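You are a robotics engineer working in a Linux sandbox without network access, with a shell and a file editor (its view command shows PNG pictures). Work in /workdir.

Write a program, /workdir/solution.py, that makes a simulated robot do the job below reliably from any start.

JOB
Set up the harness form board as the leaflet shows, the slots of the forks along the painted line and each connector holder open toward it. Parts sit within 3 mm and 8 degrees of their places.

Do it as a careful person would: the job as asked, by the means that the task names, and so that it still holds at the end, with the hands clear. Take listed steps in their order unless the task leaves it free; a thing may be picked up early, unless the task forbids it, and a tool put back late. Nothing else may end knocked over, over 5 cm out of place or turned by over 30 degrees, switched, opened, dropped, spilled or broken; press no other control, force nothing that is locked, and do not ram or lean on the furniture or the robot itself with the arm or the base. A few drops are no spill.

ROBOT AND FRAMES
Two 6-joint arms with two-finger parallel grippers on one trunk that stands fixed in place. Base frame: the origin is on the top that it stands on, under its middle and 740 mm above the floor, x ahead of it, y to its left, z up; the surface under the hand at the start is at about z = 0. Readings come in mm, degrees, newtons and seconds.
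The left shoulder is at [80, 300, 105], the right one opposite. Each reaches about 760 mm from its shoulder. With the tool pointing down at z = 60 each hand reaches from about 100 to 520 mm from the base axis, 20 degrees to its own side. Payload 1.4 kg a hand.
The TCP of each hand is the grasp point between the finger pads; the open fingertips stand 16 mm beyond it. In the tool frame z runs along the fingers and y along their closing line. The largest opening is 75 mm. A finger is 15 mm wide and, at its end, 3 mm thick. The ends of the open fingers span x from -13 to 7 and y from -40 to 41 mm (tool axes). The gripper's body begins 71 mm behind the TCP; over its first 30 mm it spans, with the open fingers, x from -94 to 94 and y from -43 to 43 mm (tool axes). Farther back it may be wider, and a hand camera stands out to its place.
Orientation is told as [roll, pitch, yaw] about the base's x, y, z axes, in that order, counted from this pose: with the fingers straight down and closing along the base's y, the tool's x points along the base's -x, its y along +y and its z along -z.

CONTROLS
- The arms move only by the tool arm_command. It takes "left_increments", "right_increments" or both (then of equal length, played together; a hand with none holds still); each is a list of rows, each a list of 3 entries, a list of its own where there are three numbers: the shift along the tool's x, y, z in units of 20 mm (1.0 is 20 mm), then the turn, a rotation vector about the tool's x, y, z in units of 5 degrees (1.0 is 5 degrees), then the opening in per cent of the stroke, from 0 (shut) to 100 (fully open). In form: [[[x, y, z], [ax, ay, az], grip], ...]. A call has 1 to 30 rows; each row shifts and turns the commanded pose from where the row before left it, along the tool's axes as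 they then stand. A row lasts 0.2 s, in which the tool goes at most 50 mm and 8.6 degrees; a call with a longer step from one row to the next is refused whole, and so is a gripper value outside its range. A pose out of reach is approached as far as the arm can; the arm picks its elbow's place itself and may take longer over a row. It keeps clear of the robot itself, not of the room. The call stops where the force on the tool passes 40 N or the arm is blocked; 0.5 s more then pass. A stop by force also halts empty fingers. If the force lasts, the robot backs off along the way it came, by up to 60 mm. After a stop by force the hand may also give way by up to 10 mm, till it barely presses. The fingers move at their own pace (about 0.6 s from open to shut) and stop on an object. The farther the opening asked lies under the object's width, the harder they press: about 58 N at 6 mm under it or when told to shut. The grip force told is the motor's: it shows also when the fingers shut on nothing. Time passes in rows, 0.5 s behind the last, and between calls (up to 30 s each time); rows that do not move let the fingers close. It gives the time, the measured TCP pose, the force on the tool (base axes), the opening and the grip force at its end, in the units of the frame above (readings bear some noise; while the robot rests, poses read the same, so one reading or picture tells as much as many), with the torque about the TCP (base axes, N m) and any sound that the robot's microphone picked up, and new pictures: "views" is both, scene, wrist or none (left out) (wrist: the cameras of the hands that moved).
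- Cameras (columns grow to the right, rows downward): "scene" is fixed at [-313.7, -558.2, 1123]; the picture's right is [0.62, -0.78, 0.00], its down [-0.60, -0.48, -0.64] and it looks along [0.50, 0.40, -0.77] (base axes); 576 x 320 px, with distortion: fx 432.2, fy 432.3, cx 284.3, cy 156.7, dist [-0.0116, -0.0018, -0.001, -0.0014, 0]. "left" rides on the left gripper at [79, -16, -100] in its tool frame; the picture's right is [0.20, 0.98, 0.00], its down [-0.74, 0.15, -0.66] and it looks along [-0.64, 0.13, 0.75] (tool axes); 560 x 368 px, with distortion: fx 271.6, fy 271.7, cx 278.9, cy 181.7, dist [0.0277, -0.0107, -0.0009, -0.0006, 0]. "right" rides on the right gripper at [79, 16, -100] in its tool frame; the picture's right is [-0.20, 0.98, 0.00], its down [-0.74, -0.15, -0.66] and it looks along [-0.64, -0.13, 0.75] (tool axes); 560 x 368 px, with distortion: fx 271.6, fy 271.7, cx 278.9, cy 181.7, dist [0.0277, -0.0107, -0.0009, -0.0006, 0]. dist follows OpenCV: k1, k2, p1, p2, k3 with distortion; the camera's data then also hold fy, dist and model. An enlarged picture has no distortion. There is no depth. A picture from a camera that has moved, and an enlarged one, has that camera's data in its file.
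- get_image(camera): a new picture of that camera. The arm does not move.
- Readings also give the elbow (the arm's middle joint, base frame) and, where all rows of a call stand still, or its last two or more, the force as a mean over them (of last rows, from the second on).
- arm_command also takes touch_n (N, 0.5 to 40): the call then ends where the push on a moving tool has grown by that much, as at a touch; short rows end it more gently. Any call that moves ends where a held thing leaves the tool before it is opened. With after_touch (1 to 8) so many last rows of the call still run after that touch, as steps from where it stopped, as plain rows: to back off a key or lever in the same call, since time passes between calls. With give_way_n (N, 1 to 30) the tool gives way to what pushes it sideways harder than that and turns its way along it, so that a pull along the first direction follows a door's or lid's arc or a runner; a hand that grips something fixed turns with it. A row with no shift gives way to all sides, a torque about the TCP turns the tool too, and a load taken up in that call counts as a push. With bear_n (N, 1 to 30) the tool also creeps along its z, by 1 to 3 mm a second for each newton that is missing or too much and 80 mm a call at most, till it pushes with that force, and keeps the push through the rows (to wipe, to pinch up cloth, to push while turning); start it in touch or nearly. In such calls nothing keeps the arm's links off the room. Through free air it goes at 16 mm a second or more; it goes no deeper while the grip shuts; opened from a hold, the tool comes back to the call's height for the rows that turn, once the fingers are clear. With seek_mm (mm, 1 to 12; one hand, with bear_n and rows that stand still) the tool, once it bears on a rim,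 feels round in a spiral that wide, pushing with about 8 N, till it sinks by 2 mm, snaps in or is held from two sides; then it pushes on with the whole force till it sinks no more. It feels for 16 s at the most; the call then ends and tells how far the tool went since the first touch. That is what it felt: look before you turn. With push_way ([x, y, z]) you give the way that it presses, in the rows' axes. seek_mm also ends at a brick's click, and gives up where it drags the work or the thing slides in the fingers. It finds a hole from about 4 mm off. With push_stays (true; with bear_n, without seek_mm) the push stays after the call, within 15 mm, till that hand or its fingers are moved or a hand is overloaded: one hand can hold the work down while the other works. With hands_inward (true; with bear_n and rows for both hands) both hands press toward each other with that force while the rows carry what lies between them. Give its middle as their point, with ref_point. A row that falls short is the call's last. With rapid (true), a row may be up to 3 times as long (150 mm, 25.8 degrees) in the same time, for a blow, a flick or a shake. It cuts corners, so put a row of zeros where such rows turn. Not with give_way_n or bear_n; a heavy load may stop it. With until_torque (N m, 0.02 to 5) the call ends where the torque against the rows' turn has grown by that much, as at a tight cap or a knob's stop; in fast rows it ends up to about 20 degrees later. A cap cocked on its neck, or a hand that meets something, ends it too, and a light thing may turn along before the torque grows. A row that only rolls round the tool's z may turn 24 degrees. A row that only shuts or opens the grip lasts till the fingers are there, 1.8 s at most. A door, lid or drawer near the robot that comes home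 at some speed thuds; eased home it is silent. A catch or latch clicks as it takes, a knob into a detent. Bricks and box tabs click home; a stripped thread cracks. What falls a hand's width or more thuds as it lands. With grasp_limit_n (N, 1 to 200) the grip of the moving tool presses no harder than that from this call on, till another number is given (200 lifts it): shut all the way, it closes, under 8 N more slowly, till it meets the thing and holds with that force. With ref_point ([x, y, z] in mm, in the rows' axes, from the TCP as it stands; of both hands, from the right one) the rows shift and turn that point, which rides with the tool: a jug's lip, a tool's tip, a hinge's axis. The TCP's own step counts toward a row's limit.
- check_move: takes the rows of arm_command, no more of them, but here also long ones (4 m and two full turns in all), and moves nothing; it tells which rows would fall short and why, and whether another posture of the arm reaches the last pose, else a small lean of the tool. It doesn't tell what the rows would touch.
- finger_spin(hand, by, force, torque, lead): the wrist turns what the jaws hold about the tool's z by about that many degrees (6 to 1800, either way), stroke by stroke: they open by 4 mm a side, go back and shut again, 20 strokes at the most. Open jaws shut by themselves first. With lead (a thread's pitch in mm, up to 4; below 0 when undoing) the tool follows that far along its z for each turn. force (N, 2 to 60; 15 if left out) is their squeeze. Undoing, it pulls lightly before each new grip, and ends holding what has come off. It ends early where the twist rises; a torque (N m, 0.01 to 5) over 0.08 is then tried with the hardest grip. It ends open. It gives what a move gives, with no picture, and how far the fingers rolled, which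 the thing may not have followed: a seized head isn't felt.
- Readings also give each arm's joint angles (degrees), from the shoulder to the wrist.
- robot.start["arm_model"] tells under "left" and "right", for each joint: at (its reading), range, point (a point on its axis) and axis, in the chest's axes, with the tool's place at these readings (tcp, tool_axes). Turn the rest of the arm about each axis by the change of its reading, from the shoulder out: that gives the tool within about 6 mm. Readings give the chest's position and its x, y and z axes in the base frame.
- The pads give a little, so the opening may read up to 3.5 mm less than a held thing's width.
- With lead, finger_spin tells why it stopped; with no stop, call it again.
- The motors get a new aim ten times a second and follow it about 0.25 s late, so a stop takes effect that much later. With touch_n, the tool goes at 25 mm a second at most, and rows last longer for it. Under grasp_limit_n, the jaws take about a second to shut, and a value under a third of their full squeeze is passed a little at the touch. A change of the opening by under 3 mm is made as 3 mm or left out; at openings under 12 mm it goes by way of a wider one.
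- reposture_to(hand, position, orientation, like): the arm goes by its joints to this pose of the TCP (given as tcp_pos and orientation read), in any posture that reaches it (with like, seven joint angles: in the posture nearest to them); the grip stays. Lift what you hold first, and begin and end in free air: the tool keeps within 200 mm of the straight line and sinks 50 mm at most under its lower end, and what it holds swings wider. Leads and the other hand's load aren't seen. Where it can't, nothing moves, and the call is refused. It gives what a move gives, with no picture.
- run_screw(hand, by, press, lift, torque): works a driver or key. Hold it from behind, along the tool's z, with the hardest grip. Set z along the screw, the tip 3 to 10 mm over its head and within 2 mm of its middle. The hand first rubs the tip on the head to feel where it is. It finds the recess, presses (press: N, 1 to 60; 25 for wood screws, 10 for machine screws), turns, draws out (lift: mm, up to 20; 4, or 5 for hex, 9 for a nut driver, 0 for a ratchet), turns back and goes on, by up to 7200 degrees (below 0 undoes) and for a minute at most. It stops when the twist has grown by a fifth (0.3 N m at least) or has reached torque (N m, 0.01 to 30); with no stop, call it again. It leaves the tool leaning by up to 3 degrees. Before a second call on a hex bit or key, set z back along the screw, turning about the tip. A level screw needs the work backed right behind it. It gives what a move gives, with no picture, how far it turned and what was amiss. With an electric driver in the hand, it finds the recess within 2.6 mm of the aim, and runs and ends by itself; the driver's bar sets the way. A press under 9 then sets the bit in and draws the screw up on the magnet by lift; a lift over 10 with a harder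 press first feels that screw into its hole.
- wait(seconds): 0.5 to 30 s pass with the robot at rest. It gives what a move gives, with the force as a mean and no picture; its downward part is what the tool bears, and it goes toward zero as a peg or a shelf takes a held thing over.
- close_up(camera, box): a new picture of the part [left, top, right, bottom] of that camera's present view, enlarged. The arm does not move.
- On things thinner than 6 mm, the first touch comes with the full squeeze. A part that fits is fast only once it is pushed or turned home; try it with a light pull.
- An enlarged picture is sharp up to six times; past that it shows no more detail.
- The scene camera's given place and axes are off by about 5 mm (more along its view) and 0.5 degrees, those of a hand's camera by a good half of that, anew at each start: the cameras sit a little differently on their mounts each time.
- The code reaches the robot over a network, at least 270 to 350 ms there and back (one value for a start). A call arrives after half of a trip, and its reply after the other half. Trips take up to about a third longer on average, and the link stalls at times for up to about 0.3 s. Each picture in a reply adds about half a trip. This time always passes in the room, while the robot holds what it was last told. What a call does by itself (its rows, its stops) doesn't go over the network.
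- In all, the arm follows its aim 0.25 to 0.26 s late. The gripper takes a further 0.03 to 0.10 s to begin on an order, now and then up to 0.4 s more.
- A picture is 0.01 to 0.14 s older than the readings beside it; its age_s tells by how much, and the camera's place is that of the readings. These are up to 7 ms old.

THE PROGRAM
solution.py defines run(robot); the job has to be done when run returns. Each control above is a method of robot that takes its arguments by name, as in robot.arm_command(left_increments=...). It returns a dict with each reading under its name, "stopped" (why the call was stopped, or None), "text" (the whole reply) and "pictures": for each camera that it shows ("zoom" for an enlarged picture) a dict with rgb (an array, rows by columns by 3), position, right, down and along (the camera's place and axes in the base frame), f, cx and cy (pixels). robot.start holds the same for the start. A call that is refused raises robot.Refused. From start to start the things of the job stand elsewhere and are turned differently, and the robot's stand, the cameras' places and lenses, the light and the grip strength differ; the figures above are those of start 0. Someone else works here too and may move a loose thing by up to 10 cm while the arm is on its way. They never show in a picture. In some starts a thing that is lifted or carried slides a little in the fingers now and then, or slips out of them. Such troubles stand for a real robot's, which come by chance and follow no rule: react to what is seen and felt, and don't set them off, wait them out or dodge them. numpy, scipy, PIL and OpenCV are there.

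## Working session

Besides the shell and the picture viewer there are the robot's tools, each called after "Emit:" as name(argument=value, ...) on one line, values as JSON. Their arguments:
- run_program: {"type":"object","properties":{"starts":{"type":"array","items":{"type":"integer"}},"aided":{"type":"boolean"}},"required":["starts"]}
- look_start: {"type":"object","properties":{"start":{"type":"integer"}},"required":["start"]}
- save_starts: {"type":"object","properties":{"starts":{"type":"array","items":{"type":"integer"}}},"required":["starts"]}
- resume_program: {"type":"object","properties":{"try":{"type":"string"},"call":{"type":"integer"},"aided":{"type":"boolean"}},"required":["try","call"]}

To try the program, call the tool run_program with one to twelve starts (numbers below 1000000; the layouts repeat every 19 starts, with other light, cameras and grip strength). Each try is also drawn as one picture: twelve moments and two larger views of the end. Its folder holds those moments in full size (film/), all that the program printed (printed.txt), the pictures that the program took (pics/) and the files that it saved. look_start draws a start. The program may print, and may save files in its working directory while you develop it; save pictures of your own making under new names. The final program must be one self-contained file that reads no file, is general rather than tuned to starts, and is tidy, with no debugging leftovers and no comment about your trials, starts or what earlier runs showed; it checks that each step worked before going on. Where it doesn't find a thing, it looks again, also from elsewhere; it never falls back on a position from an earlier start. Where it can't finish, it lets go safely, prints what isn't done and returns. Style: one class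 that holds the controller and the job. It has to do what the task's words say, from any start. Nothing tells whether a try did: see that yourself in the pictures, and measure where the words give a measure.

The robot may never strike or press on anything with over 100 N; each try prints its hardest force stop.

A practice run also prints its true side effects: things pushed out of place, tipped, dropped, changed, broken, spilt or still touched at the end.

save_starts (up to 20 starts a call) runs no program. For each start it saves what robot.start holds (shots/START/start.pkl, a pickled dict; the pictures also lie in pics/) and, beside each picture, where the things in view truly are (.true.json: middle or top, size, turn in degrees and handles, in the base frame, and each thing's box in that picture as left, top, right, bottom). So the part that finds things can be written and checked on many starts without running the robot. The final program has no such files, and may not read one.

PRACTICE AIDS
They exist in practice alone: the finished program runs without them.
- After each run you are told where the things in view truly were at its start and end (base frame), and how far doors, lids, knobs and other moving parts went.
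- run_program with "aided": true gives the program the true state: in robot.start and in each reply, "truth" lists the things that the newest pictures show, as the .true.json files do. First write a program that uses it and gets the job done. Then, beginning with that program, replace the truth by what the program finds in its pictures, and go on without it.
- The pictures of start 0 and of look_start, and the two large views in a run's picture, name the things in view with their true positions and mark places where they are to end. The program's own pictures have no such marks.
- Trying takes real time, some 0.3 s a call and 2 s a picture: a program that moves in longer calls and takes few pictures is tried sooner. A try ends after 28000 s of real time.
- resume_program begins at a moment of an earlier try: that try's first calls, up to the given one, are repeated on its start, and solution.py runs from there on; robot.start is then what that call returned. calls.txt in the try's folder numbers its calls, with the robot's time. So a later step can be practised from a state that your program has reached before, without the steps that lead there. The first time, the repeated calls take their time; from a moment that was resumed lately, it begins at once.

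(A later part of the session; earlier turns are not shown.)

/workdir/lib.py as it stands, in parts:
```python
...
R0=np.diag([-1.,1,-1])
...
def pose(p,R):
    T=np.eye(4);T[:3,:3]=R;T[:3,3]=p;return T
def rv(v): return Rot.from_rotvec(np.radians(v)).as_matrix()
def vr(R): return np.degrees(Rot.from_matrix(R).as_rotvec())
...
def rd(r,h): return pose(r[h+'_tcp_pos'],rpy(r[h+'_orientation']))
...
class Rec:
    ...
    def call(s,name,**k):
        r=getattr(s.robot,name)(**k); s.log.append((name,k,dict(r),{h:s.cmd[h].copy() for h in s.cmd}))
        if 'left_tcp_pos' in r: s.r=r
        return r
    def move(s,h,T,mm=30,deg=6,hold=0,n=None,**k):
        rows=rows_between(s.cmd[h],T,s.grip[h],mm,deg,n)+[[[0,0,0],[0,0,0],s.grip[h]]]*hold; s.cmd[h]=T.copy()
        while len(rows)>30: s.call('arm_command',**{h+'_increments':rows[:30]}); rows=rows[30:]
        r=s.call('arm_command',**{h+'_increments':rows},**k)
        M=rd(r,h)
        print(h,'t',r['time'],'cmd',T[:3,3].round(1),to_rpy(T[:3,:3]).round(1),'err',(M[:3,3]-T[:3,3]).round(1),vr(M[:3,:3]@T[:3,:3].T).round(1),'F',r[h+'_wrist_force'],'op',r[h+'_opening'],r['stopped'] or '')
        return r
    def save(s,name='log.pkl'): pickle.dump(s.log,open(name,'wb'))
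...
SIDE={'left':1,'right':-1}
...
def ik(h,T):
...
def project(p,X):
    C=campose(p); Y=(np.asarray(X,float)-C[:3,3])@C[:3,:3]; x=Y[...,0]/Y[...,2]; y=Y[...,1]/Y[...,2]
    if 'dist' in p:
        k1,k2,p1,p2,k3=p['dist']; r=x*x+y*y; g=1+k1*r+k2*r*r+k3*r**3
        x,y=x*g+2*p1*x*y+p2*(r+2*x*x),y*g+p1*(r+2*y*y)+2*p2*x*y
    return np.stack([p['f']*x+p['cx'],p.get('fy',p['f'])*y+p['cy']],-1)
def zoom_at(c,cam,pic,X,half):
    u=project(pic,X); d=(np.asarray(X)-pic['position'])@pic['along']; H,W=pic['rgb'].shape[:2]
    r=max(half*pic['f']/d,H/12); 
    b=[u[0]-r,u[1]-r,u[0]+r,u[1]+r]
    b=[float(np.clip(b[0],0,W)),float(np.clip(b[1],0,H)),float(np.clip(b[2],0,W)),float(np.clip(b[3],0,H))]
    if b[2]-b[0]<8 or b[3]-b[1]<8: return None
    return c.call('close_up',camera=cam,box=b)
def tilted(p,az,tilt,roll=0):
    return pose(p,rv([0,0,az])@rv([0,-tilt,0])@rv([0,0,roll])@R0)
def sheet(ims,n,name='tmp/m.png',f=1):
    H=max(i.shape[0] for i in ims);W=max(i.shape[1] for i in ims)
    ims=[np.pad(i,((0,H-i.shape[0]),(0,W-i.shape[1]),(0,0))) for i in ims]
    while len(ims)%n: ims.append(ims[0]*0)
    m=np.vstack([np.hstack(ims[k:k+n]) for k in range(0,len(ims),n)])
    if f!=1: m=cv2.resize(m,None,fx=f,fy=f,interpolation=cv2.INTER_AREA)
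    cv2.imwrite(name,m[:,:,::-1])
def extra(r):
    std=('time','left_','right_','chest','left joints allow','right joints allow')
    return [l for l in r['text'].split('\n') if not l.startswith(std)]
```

View /workdir/tmp/m.png

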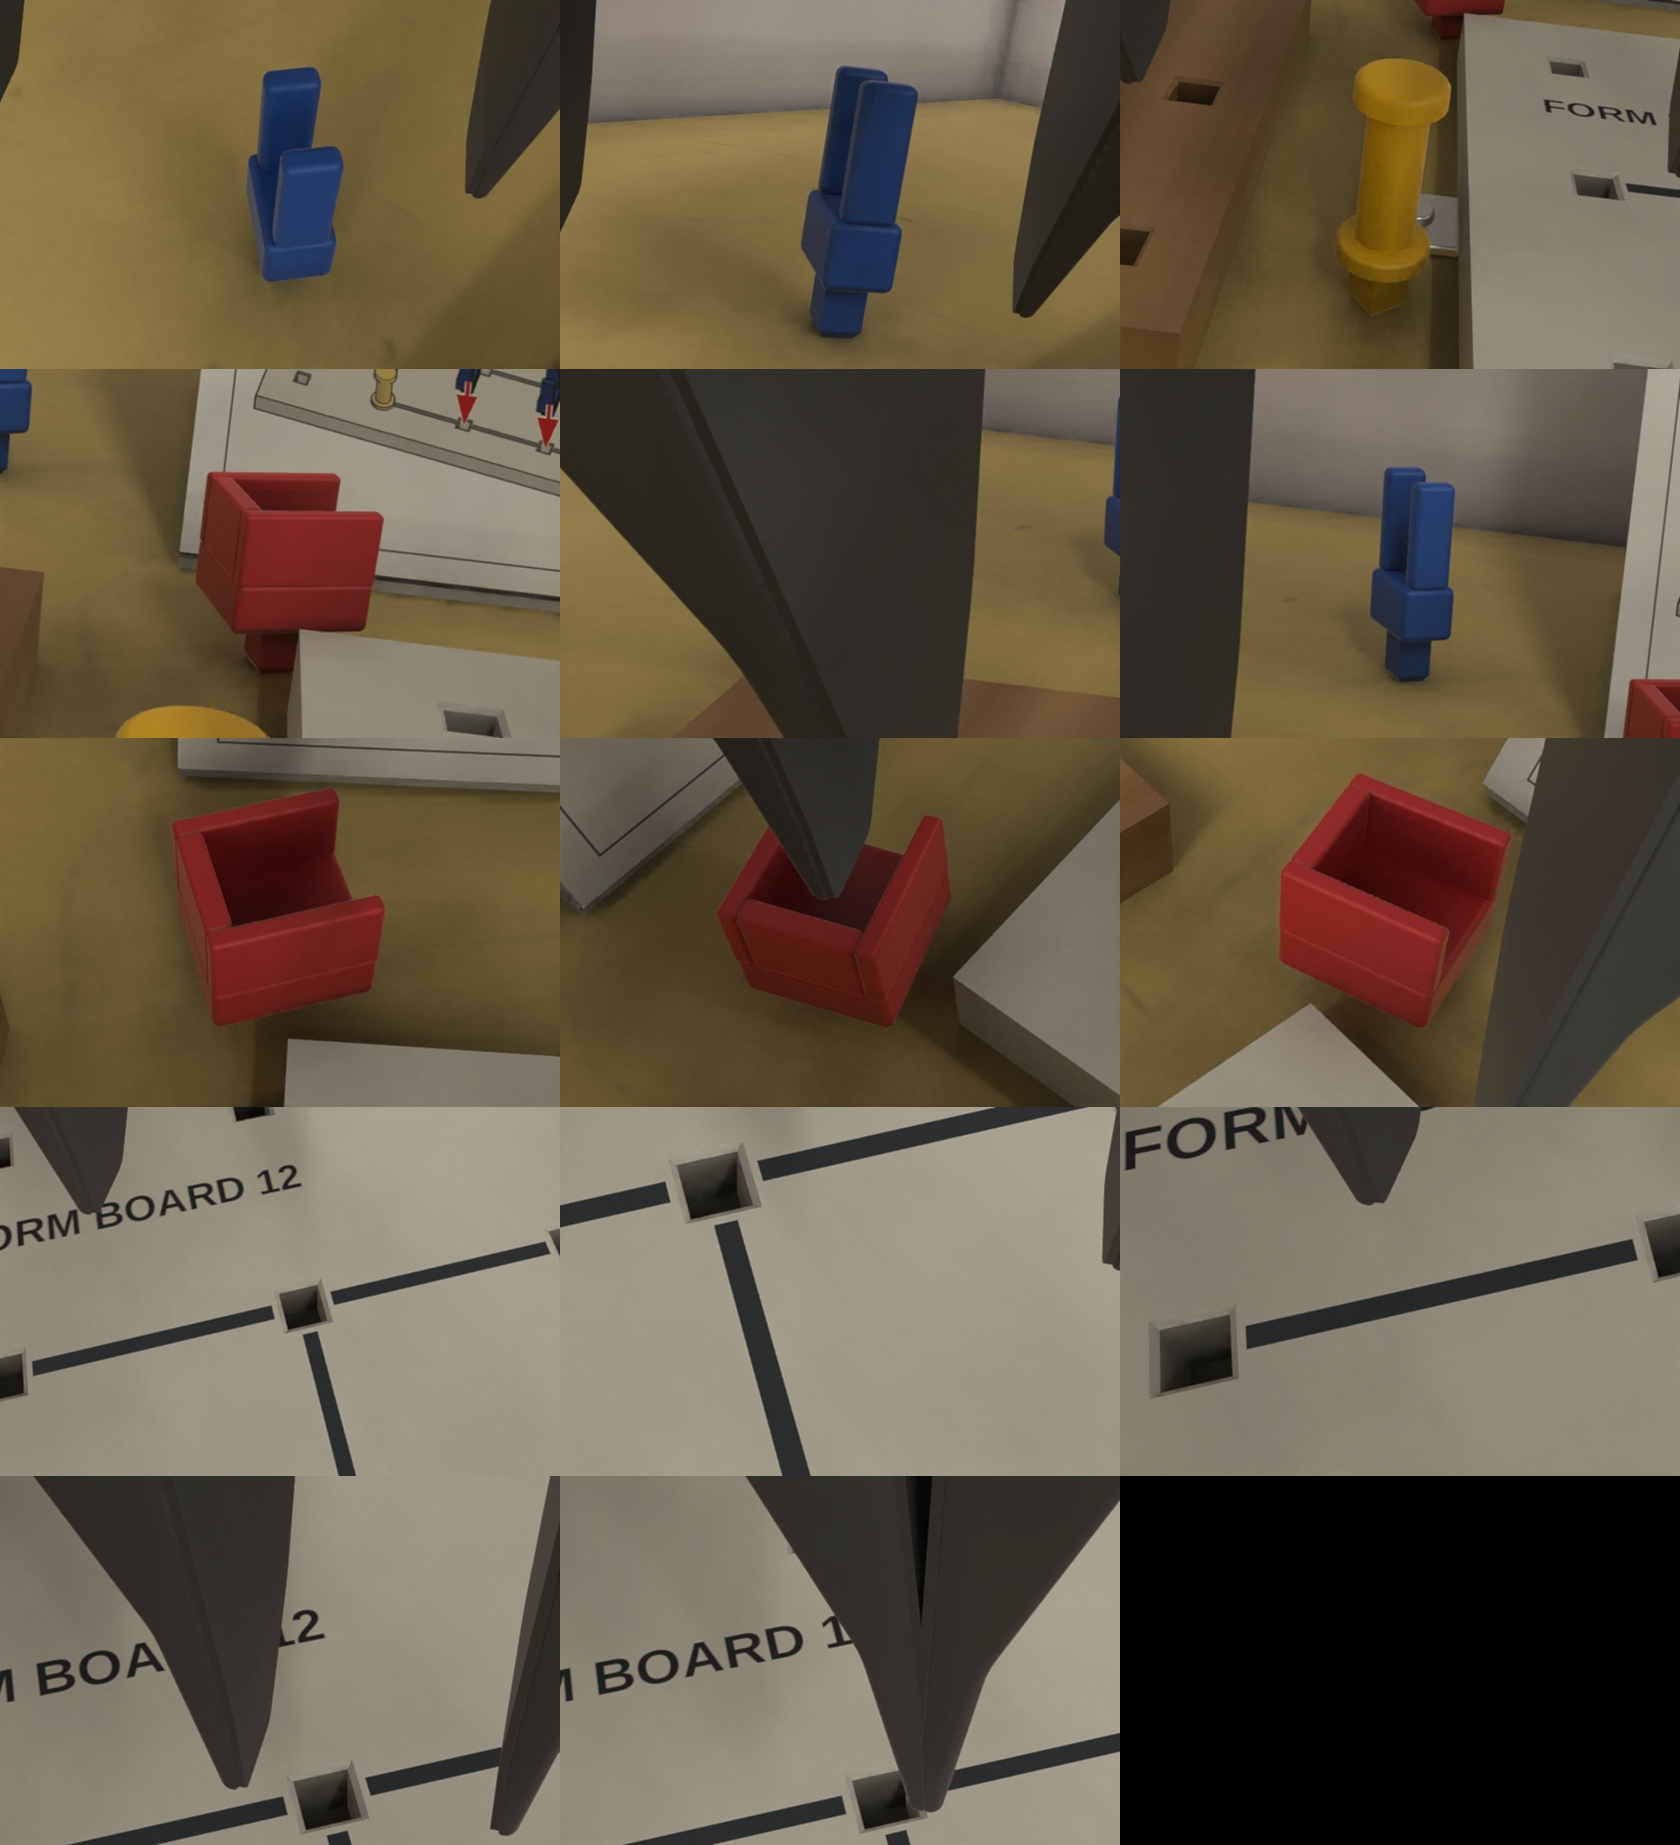

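```bash
cd /workdir; cat > solution.py <<'EOF'
import sys,os; sys.path.insert(0,'/workdir')
from lib import *
def run(robot):
    c=Rec(robot); h='right'; sc=robot.start['pictures']['scene']
    def go(T,pts=()):
        print(ik(h,T))
        r=c.move(h,T,views='wrist' if pts else 'none')
        if extra(r): print(extra(r)); c.cmd[h]=rd(r,h)
        for X,half in pts: zoom_at(c,h,r['pictures'][h],X,half)
    green=([375,-269,15],35); f1=([339,-461,31],42); f2=([418,-462,31],42); post=([519,-280,31],42); black=([184,-241,22],35)
    for X,half in (f1,green,post,black): zoom_at(c,'scene',sc,X,half)
    zoom_at(c,'scene',sc,[573,-100,133],190)
    go(tilted([370,-280,80],0,0),[green,post])
    go(tilted([370,-280,80],70,0),[green])
    go(tilted([370,-280,80],-70,0),[green,f1,f2])
    go(tilted([370,-380,70],-70,25),[f1,f2])
    p=np.array([330,-480,150.]); v=sc['position']-p-[0,0,80]; v/=np.linalg.norm(v)
    z=np.array([0,0,-1.]); z-=v*(z@v); z/=np.linalg.norm(z)
    Ra=np.array([np.cross(-v,z),-v,z]).T
    go(tilted([370,-380,130],-50,15))
    for R in (Ra,Ra@rv([0,0,90])):
        p[2]=125
        go(pose(p,R)); M=rd(c.r,h)
        zoom_at(c,'scene',sc,M[:3,3]+R@[0,0,-130],170); zoom_at(c,'scene',sc,M[:3,3]+R@[0,0,-50],80)
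    c.grip[h]=0; go(c.cmd[h]);go(c.cmd[h]); zoom_at(c,'scene',sc,M[:3,3]+R@[0,0,-50],80)
    go(pose(p,Ra)); zoom_at(c,'scene',sc,M[:3,3]+R@[0,0,-50],80)
    c.save()
EOF
```

```text
(no output)
```

Emit:
run_program(starts=[23])

```text
start 23: the program ran to its end; ended at 37 s after 29 calls; force stops 0; side effects: none; picture: runs/007_start23/film.png
truly, at the start (base frame, mm): routing fork middle [478.0, 256.0, 8.0], turned -179.0 degrees; routing fork middle [85.0, -20.0, 31.0], turned 55.0 degrees; routing fork middle [339.0, -461.0, 31.0], turned -166.0 degrees; routing fork middle [418.0, -462.0, 31.0], turned -15.0 degrees; corner post middle [449.0, 295.0, 31.0], turned -144.0 degrees; corner post middle [519.0, -280.0, 31.0], turned 95.0 degrees; red connector holder middle [283.0, 174.0, 15.0], turned 166.0 degrees; green connector holder middle [375.0, -269.0, 15.0], turned -50.0 degrees; black connector holder middle [184.0, -241.0, 22.0], turned 73.0 degrees; peg block middle [353.0, -351.0, 11.0], turned -87.0 degrees; peg block middle [318.0, 271.0, 11.0], turned -85.0 degrees; orange fuse middle [354.0, -581.0, 25.0], turned -87.0 degrees; green fuse middle [304.0, -583.0, 25.0], turned -87.0 degrees; form board leaflet middle [573.0, -13.0, 133.0], turned -82.0 degrees; yellow fuse middle [254.0, -586.0, 25.0], turned -87.0 degrees; red fuse middle [356.0, -621.0, 25.0], turned -87.0 degrees
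truly, at the end (base frame, mm): routing fork middle [478.0, 256.0, 8.0], turned -179.0 degrees; routing fork middle [85.0, -20.0, 31.0], turned 55.0 degrees; routing fork middle [339.0, -461.0, 31.0], turned -166.0 degrees; routing fork middle [418.0, -462.0, 31.0], turned -15.0 degrees; corner post middle [449.0, 295.0, 31.0], turned -144.0 degrees; corner post middle [194.0, 220.0, 31.0], turned 171.0 degrees; red connector holder middle [283.0, 174.0, 15.0], turned 166.0 degrees; green connector holder middle [375.0, -269.0, 15.0], turned -50.0 degrees; black connector holder middle [184.0, -241.0, 22.0], turned 73.0 degrees; orange fuse middle [354.0, -581.0, 25.0], turned -87.0 degrees; green fuse middle [304.0, -583.0, 25.0], turned -87.0 degrees; peg block middle [318.0, 271.0, 11.0], turned -85.0 degrees; yellow fuse middle [254.0, -586.0, 25.0], turned -87.0 degrees; red fuse middle [356.0, -621.0, 25.0], turned -87.0 degrees; green fuse middle [306.0, -623.0, 25.0], turned -87.0 degrees; peg block middle [353.0, -351.0, 11.0], turned -87.0 degrees
([ 3.23361212, 18.71756326, 92.96901606, 68.31342068, 90.        ,
        3.23361212]), np.float64(19.68657932409033))
right t 4.1 cmd [ 370. -280.   80.] [0. 0. 0.] err [ 0.7 -0.2  1.1] [0.3 0.1 0.2] F [4.0, -0.7, 2.1] op 74.9 
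(array([ 10.68772027,  13.57202823,  99.62924302,  66.79872875,
        90.        , -59.31227973]), np.float64(21.20127124829031))
right t 8.6 cmd [ 370. -280.   80.] [ 0.  0. 70.] err [-0.1 -0.1 -0.3] [ 0.   0.1 -0.4] F [5.4, 0.8, 1.5] op 74.9 
(array([ -3.75730935,  12.49204107, 100.96775981,  66.54019913,
        90.        ,  66.24269065]), np.float64(21.459800873714883))
right t 15.0 cmd [ 370. -280.   80.] [  0.   0. -70.] err [-1.5  0.7 -0.3] [0.  0.2 0.4] F [5.1, 0.1, 0.8] op 74.9 
(array([ -9.74048742,   4.67806267, 112.08620881,  50.21102704,
       111.52772994,  57.77310215]), np.float64(37.78897295563917))
right t 18.7 cmd [ 370. -380.   70.] [  0. -25. -70.] err [-0.4  1.2 -0.5] [ 0.5  0.2 -0.3] F [-3.3, -0.1, -0.3] op 74.9 
(array([-14.41396651,   6.92216088,  95.2022642 ,  65.58255168,
        98.66246453,  34.65140984]), np.float64(22.417448317865336))
right t 21.6 cmd [ 370. -380.  130.] [  0. -15. -50.] err [ 0.9 -0.5  0.7] [-0.2 -0.1 -0.3] F [-5.1, 1.8, -2.6] op 74.9 
(array([-26.10352567,  24.66763782,  76.56418908,  83.13349129,
       108.44952915,  13.56150864]), np.float64(4.866508705714779))
right t 23.5 cmd [ 330. -480.  125.] [-18.9   0.  -39. ] err [ 1.2  1.3 -0.5] [ 0.4 -0.3 -0.2] F [-6.5, 2.9, -2.5] op 74.9 
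(array([-31.52485764,  12.47208096,  89.54181112,  80.52745953,
       108.77637059,  97.85112555]), np.float64(7.472540470156389))
right t 28.5 cmd [ 330. -480.  125.] [   0.   -18.9 -129. ] err [0.6 1.  0.3] [0.2 0.2 0.3] F [-1.3, 0.2, -0.4] op 74.9 
(array([-31.52485764,  12.47208096,  89.54181112,  80.52745953,
       108.77637059,  97.85112555]), np.float64(7.472540470156389))
right t 31.0 cmd [ 330. -480.  125.] [   0.   -18.9 -129. ] err [0.3 0.  0.7] [0.2 0.1 0.2] F [-0.2, 0.0, 0.9] op 0.0 
(array([-31.52485764,  12.47208096,  89.54181112,  80.52745953,
       108.77637059,  97.85112555]), np.float64(7.472540470156389))
right t 32.1 cmd [ 330. -480.  125.] [   0.   -18.9 -129. ] err [0.3 0.  0.7] [0.2 0.1 0.2] F [0.4, -0.2, 0.9] op 0.0 
(array([-26.10352567,  24.66763782,  76.56418908,  83.13349129,
       108.44952915,  13.56150864]), np.float64(4.866508705714779))
right t 36.4 cmd [ 330. -480.  125.] [-18.9   0.  -39. ] err [-0.1 -0.8  0.6] [-0.2 -0.1 -0.5] F [-1.9, 0.6, -0.6] op 0.0
```

```bash
cd /workdir; python3 -c "
from lib import *
L=pickle.load(open('runs/007_start23/log.pkl','rb'))
ims=[];g=[]
for i,e in enumerate(L):
    if 'right_tcp_pos' in e[2]: M=rd(e[2],'right')
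    if e[0]!='close_up': continue
    p=e[2]['pictures']['zoom']
    if i<17: ims.append(p['rgb'] if e[1]['camera']=='scene' else p['rgb'][::-1,::-1]); print(i,e[1]); continue
    im=(255*(p['rgb']/255.)**0.55).astype(np.uint8); S=2; im=cv2.resize(im,None,fx=S,fy=S,interpolation=cv2.INTER_CUBIC)
    ax=0 if abs(M[:3,0]@p['along'])<.7 else 1
    def P(a,z):
        X=np.zeros(3);X[ax]=a;X[2]=z; return tuple(((project(p,M[:3,:3]@X+M[:3,3])+.5)*S).astype(int))
    for a in range(-120,121,20):
        for z in range(-280,21,20): cv2.circle(im,P(a,z),3 if a%100==0 and z%100==0 else 1,(255,0,0) if a and z else (0,255,255),-1)
    g.append(im[:,256:-256])
sheet(ims,3,f=.85); sheet(g,3,'tmp/g.png',f=.9)
"
```

```text
1 {'camera': 'scene', 'box': [346.6268648212185, 233.41715720023652, 401.6060090520784, 288.39630143109645]}
2 {'camera': 'scene', 'box': [303.9890376559362, 184.11613812086847, 357.3223709892696, 237.44947145420178]}
3 {'camera': 'scene', 'box': [367.9779200776888, 165.41514929551144, 421.31125341102216, 218.74848262884476]}
4 {'camera': 'scene', 'box': [205.7430854971482, 194.93461966036872, 259.07641883048154, 248.26795299370204]}
5 {'camera': 'scene', 'box': [288.53685353227826, 37.925976888101914, 449.60432299822133, 198.99344635404503]}
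7 {'camera': 'right', 'box': [242.2928425540096, 57.154330379954054, 347.9531611911182, 162.81464901706266]}
8 {'camera': 'right', 'box': [265.3211068550858, 212.2064354080557, 352.4625294728807, 299.3478580258506]}
10 {'camera': 'right', 'box': [228.5937900571758, 72.96735848901574, 331.17702387113917, 175.5505923029791]}
12 {'camera': 'right', 'box': [235.32381508103538, 38.80997537511161, 346.09638324386196, 149.58254353793822]}
13 {'camera': 'right', 'box': [182.56159115944314, 232.81082396215265, 263.8749742294339, 314.12420703214343]}
14 {'camera': 'right', 'box': [258.8660870359934, 240.61610370901894, 337.82918345927084, 319.57920013229636]}
16 {'camera': 'right', 'box': [165.4294811341307, 121.40078269466086, 272.71752911466405, 228.6888306751942]}
```

View /workdir/tmp/m.png

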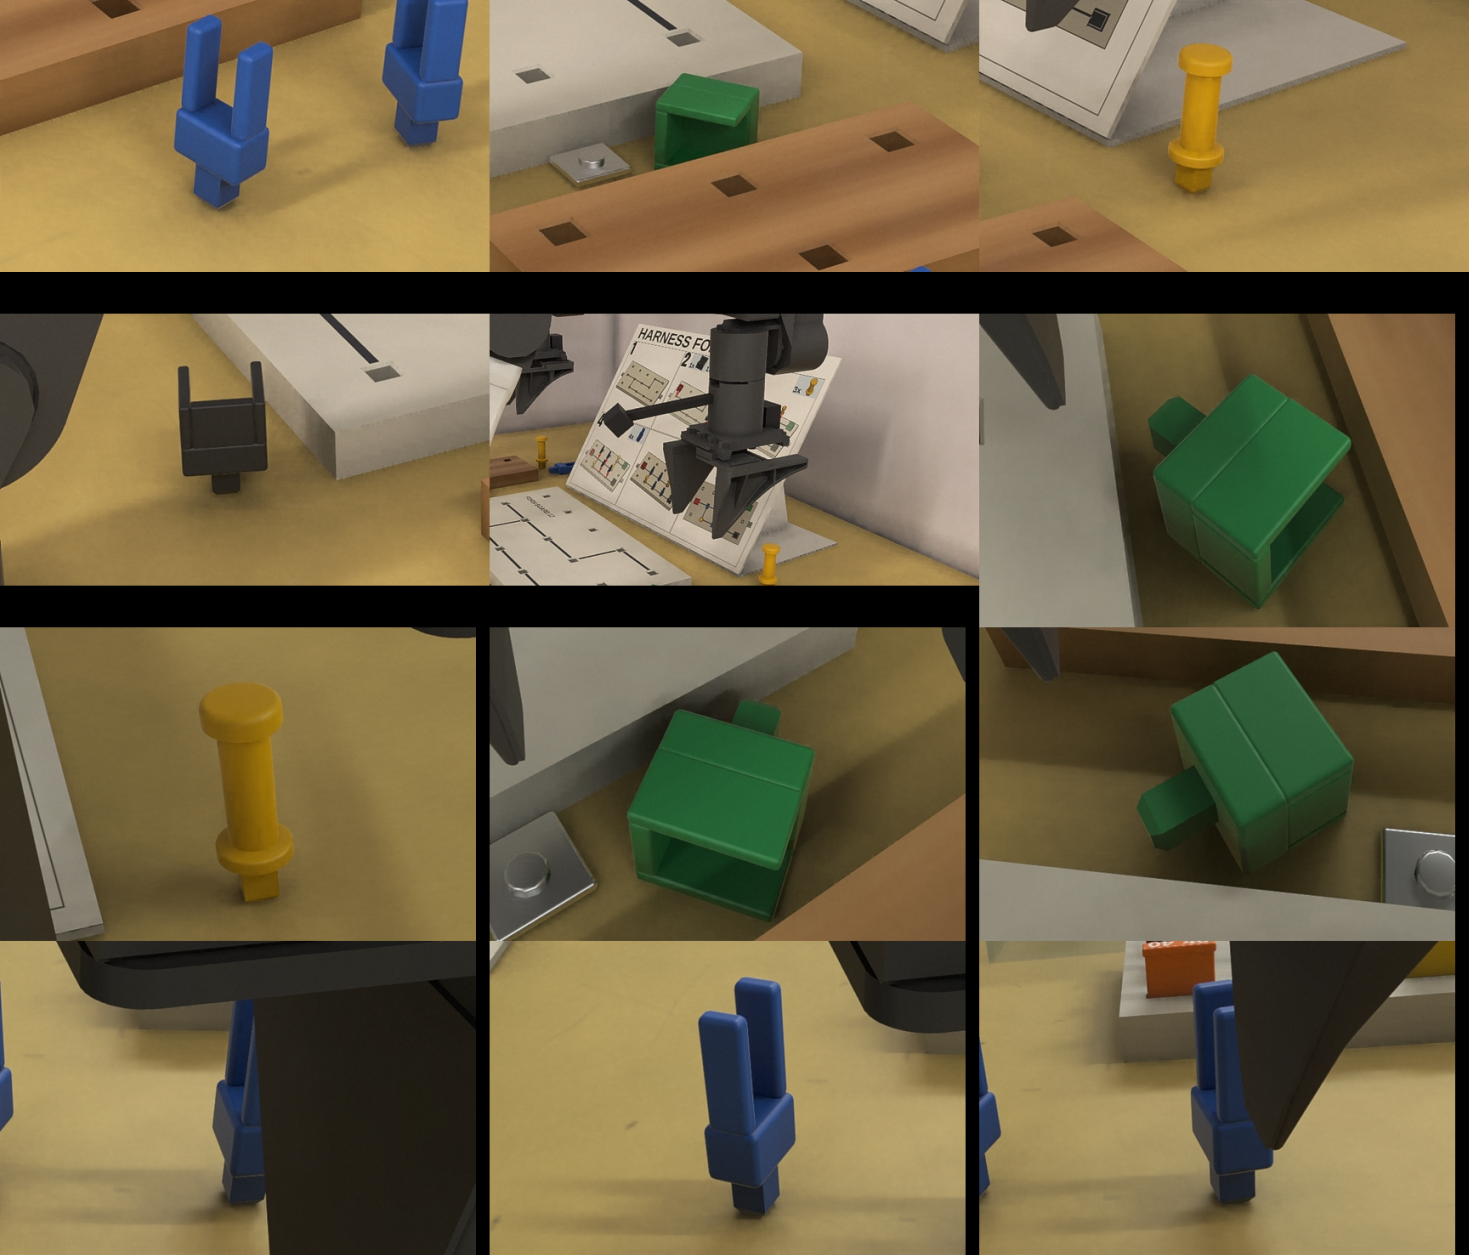

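View /workdir/tmp/g.png

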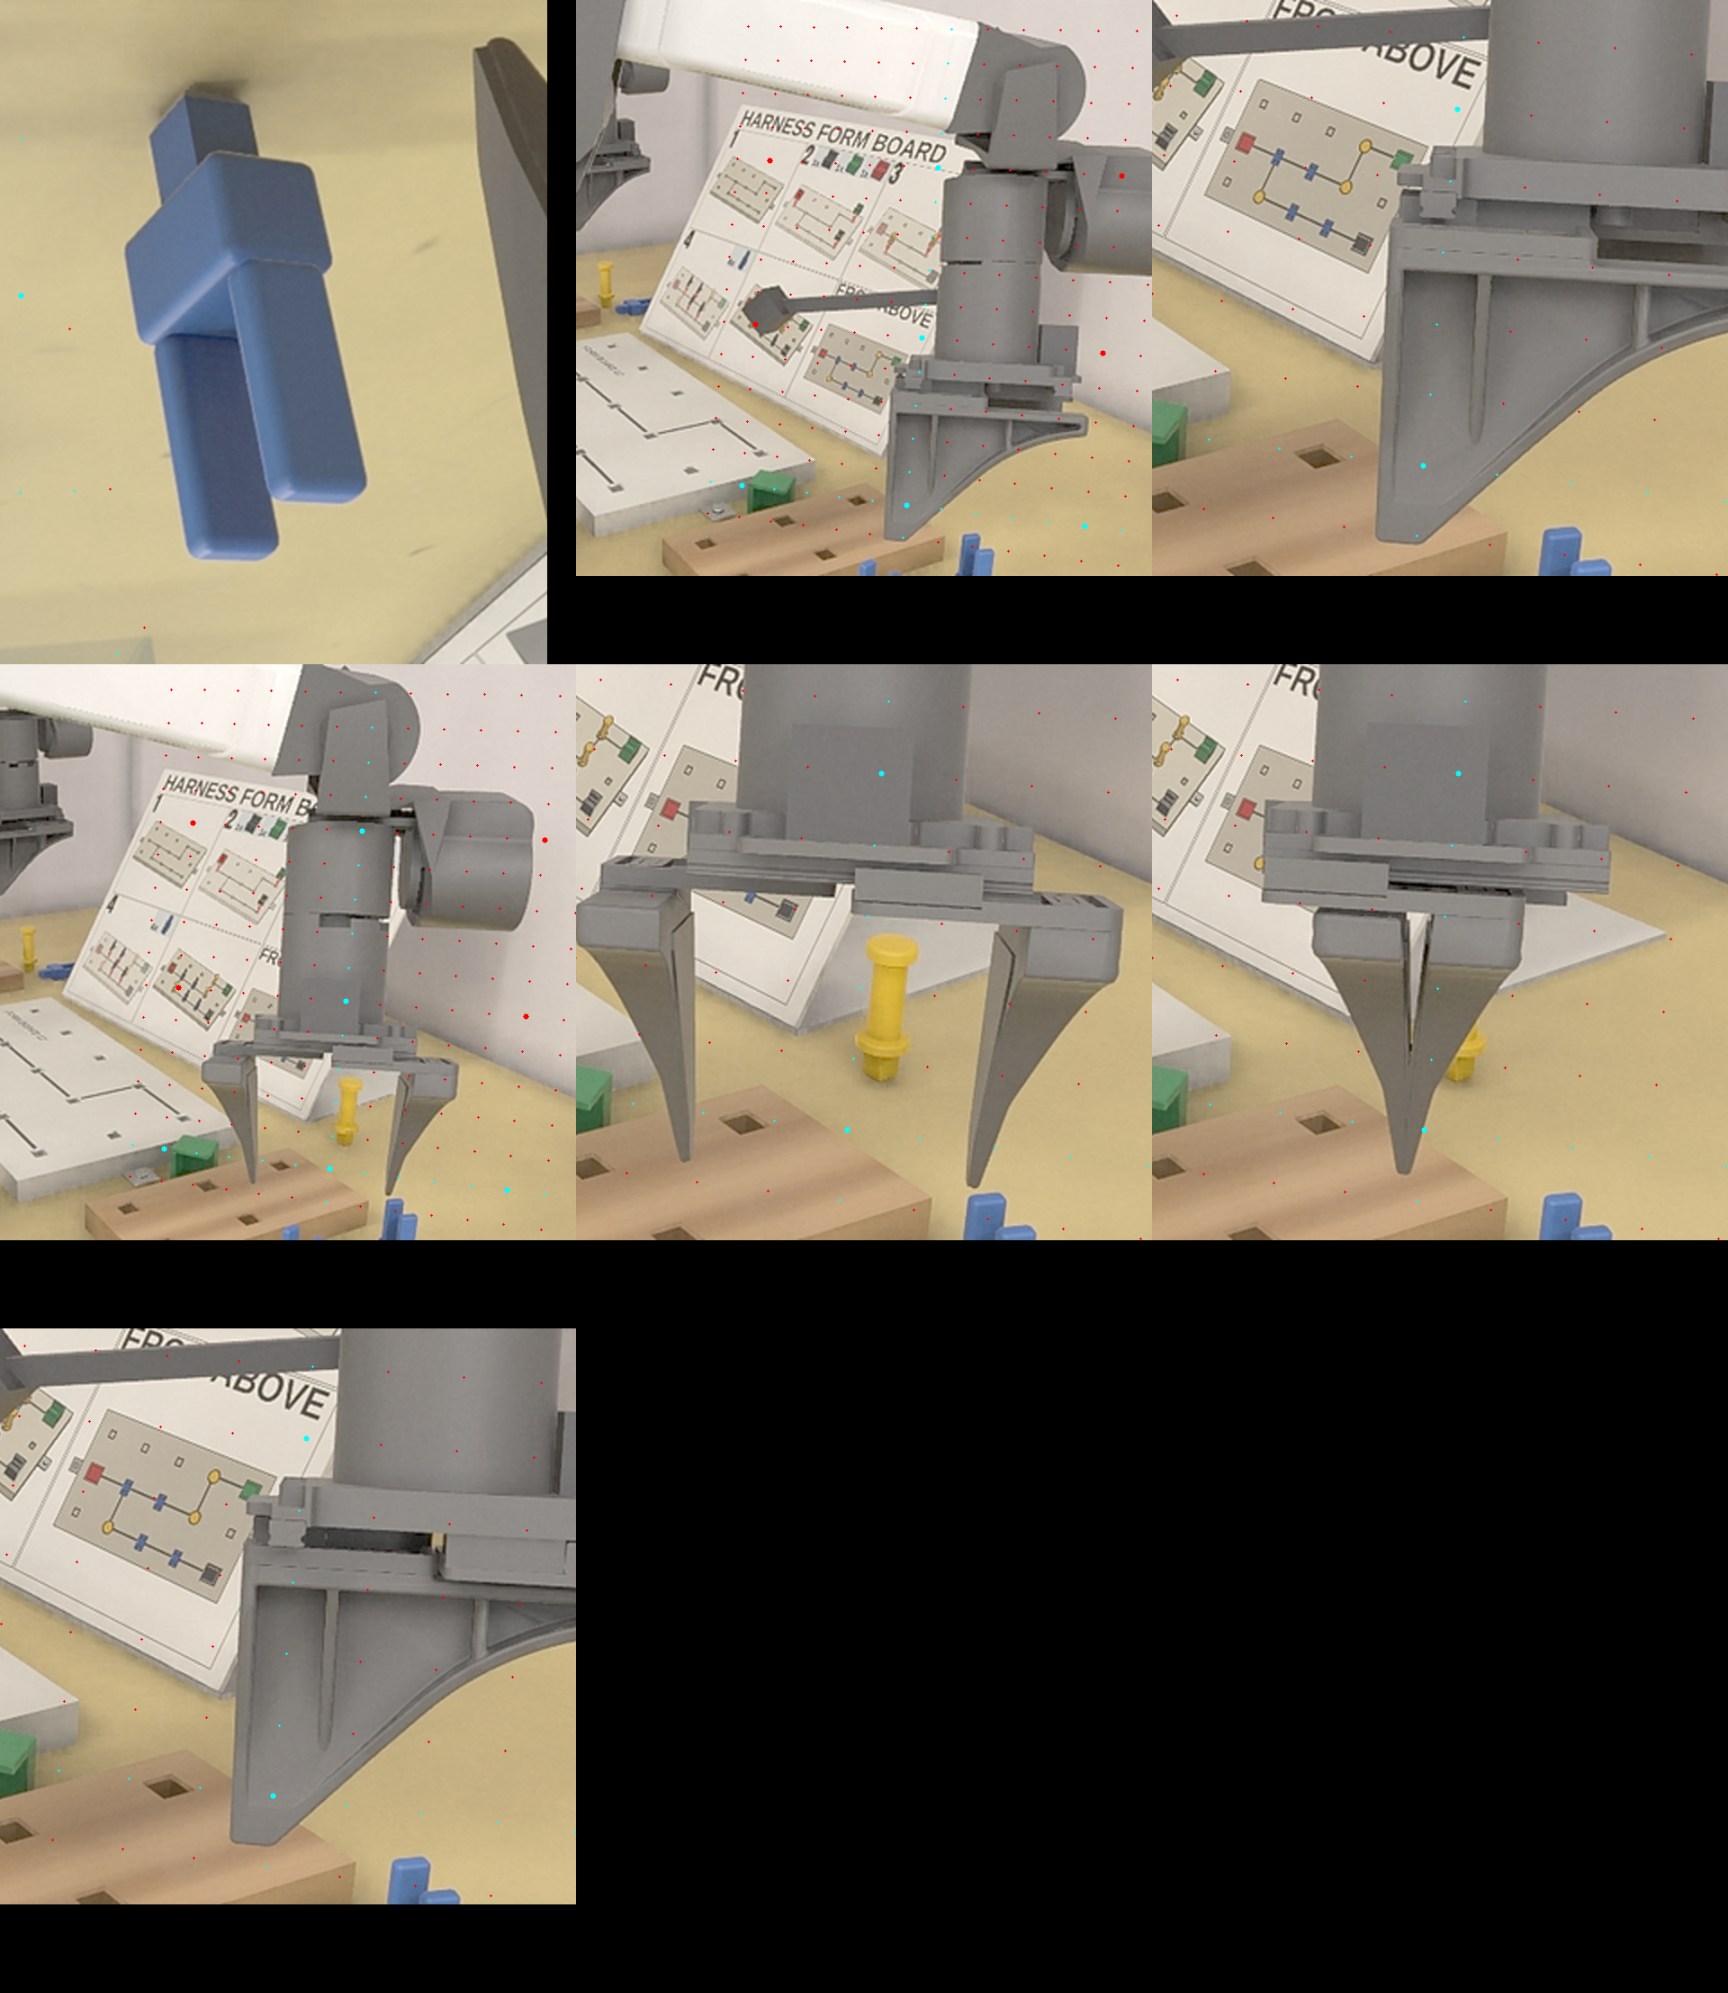

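```bash
cd /workdir
python3 -c "
from lib import *
def rect(p,c,z,w,h,s,yaw=0):
    u,v=np.meshgrid((np.arange(w*s)+.5)/s-w/2,(np.arange(h*s)+.5)/s-h/2)
    X=np.stack([-v,-u,0*u],-1)@rv([0,0,yaw]).T+[c[0],c[1],z]
    m=project(p,X).astype(np.float32); return cv2.remap(p['rgb'],m[...,0],m[...,1],cv2.INTER_CUBIC)
ims=[]
for s,c,yaw in ((17,(338.5,-133),7),(16,(347,103.5),5)):
    p=pickle.load(open(f'shots/{s}/start.pkl','rb'))['pictures']['scene']
    ims.append(rect(p,c,22,760,260,2,yaw))
sheet(ims,1)
"
```

```text
(no output)
```

View /workdir/tmp/m.png

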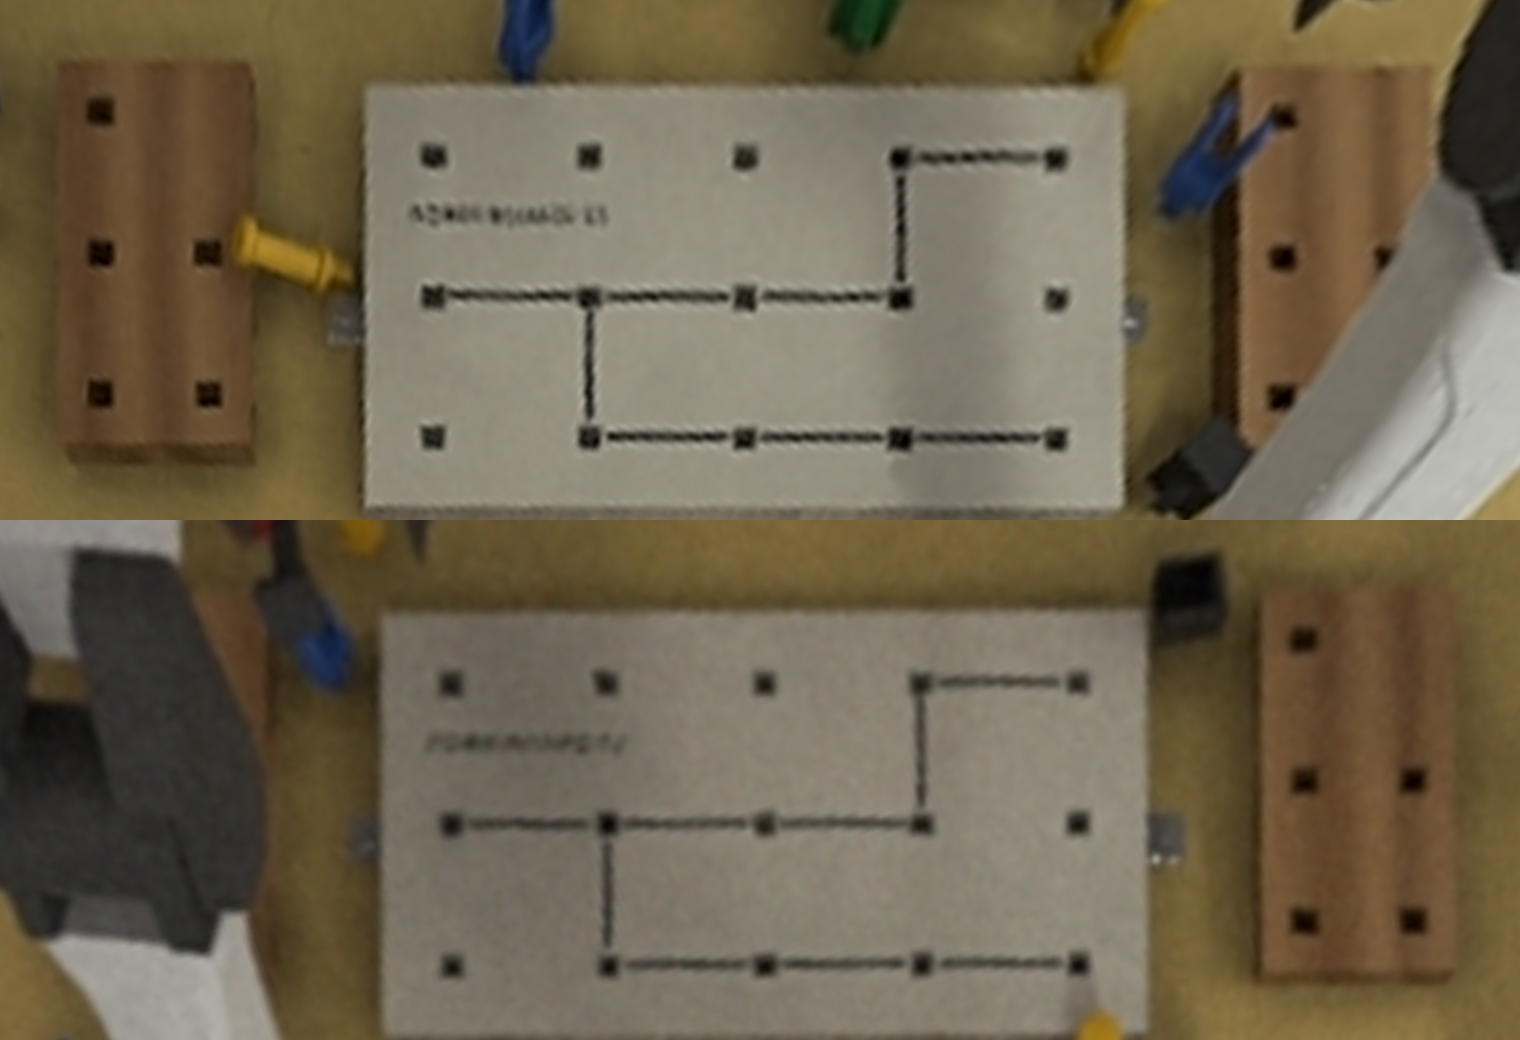

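```bash
cd /workdir
cat > solution.py <<'EOF'
import sys,os; sys.path.insert(0,'/workdir')
from lib import *
def run(robot):
    c=Rec(robot); rng=np.random.default_rng(1)
    b=np.mean([t['centre'] for t in robot.start['truth'] if t['name']=='peg block'],0)
    def go(h,T,**k):
        r=c.move(h,T,mm=40,deg=8,hold=1,**k)
        if extra(r): print(extra(r)); c.cmd[h]=rd(r,h)
        return r
    for h in SIDE: go(h,tilted([260,300*SIDE[h],150],0,5))
    for h in SIDE:
        s=SIDE[h]; n=0
        while n<22:
            p=b+[rng.uniform(-130,30),s*rng.uniform(-80,200),0]; p[2]=rng.uniform(95,190)
            az=np.degrees(np.arctan2(p[1]-300*s,p[0]-60))
            T=pose(p,rv([0,0,az])@rv([rng.uniform(-25,25),-rng.uniform(-15,25),0])@rv([0,0,rng.uniform(-105,105)])@R0)
            if min(ik(h,pose(c.cmd[h][:3,3]*(1-t)+t*p,c.cmd[h][:3,:3]@rv(t*vr(c.cmd[h][:3,:3].T@T[:3,:3]))))[1] for t in np.linspace(.1,1,10))<4: continue
            o=T[:3,:3]@[79,0,-100]+p; d=T[:3,:3]@[-.45,0,.89]; x=o+d*(22-o[2])/d[2]-b
            if abs(x[0])>70 or abs(x[1])>140 or np.hypot(p[0]-60,p[1]-300*s)<220: continue
            r=go(h,T,views='wrist'); n+=1
        c.call('close_up',camera=h,box=[200,20,340,112])
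        go(h,tilted([260,300*SIDE[h],150],0,5))
    c.save(); print('\n'*3000)
EOF
```

```text
(no output)
```

Emit:
run_program(starts=[13,9], aided=true)

```text
start 13: the program ran to its end; ended at 142 s after 50 calls; force stops 0; side effects: none; picture: runs/008_start13/film.png
truly, at the start (base frame, mm): routing fork middle [465.0, 246.0, 31.0], turned 39.0 degrees; routing fork middle [490.0, 141.0, 31.0], turned -132.0 degrees; routing fork middle [193.0, -189.0, 31.0], turned 46.0 degrees; routing fork middle [482.0, 29.0, 31.0], turned -101.0 degrees; corner post middle [169.0, 108.0, 11.0], turned 98.0 degrees; corner post middle [471.0, 376.0, 31.0], turned -54.0 degrees; corner post middle [528.0, -183.0, 31.0], turned -74.0 degrees; red connector holder middle [301.0, 449.0, 22.0], turned -109.0 degrees; green connector holder middle [426.0, -417.0, 22.0], turned 32.0 degrees; black connector holder middle [337.0, -218.0, 16.0], turned 104.0 degrees; peg block middle [391.0, -297.0, 11.0], turned -84.0 degrees; peg block middle [335.0, 291.0, 11.0], turned -84.0 degrees; orange fuse middle [403.0, -526.0, 25.0], turned -84.0 degrees; green fuse middle [354.0, -531.0, 25.0], turned -84.0 degrees; yellow fuse middle [304.0, -536.0, 25.0], turned -84.0 degrees; red fuse middle [407.0, -566.0, 25.0], turned -84.0 degrees
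truly, at the end (base frame, mm): routing fork middle [465.0, 246.0, 31.0], turned 39.0 degrees; routing fork middle [490.0, 141.0, 31.0], turned -132.0 degrees; routing fork middle [193.0, -189.0, 31.0], turned 46.0 degrees; routing fork middle [482.0, 29.0, 31.0], turned -101.0 degrees; corner post middle [169.0, 108.0, 11.0], turned 98.0 degrees; corner post middle [471.0, 376.0, 31.0], turned -54.0 degrees; corner post middle [528.0, -183.0, 31.0], turned -74.0 degrees; green connector holder middle [426.0, -417.0, 22.0], turned 32.0 degrees; black connector holder middle [337.0, -218.0, 16.0], turned 104.0 degrees; peg block middle [335.0, 291.0, 11.0], turned -84.0 degrees; peg block middle [391.0, -297.0, 11.0], turned -84.0 degrees; yellow fuse middle [304.0, -536.0, 25.0], turned -84.0 degrees; green fuse middle [354.0, -531.0, 25.0], turned -84.0 degrees; orange fuse middle [403.0, -526.0, 25.0], turned -84.0 degrees; yellow fuse middle [308.0, -576.0, 25.0], turned -84.0 degrees; green fuse middle [357.0, -571.0, 25.0], turned -84.0 degrees

start 9: the program ran to its end; ended at 153 s after 50 calls; force stops 0; side effects: none; picture: runs/008_start9/film.png
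truly, at the start (base frame, mm): routing fork middle [476.0, 218.0, 31.0], turned 60.0 degrees; routing fork middle [546.0, 255.0, 31.0], turned -158.0 degrees; routing fork middle [491.0, -256.0, 31.0], turned 148.0 degrees; routing fork middle [479.0, -179.0, 8.0], turned -1.0 degrees; corner post middle [122.0, 144.0, 31.0], turned 103.0 degrees; corner post middle [478.0, 347.0, 31.0], turned -43.0 degrees; corner post middle [445.0, -9.0, 31.0], turned 115.0 degrees; red connector holder middle [206.0, 300.0, 22.0], turned 12.0 degrees; green connector holder middle [143.0, -241.0, 22.0], turned -62.0 degrees; black connector holder middle [457.0, -309.0, 22.0], turned 118.0 degrees; peg block middle [369.0, 260.0, 11.0], turned -95.0 degrees; peg block middle [313.0, -327.0, 11.0], turned -95.0 degrees; yellow fuse middle [181.0, -546.0, 25.0], turned -95.0 degrees; green fuse middle [227.0, -590.0, 25.0], turned -95.0 degrees; fuse block middle [227.0, -590.0, 10.0], turned -95.0 degrees; form board leaflet middle [613.0, -3.0, 133.0], turned -92.0 degrees
truly, at the end (base frame, mm): routing fork middle [546.0, 255.0, 31.0], turned -158.0 degrees; routing fork middle [491.0, -256.0, 31.0], turned 148.0 degrees; routing fork middle [479.0, -179.0, 8.0], turned -1.0 degrees; corner post middle [122.0, 144.0, 31.0], turned 103.0 degrees; corner post middle [478.0, 347.0, 31.0], turned -43.0 degrees; corner post middle [445.0, -9.0, 31.0], turned 115.0 degrees; red connector holder middle [206.0, 300.0, 22.0], turned 12.0 degrees; green connector holder middle [143.0, -241.0, 22.0], turned -62.0 degrees; black connector holder middle [457.0, -309.0, 22.0], turned 118.0 degrees; peg block middle [313.0, -327.0, 11.0], turned -95.0 degrees; peg block middle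 [369.0, 260.0, 11.0], turned -95.0 degrees; green fuse middle [231.0, -550.0, 25.0], turned -95.0 degrees; orange fuse middle [281.0, -555.0, 25.0], turned -95.0 degrees; yellow fuse middle [181.0, -546.0, 25.0], turned -95.0 degrees; green fuse middle [227.0, -590.0, 25.0], turned -95.0 degrees; red fuse middle [277.0, -595.0, 25.0], turned -95.0 degrees
```

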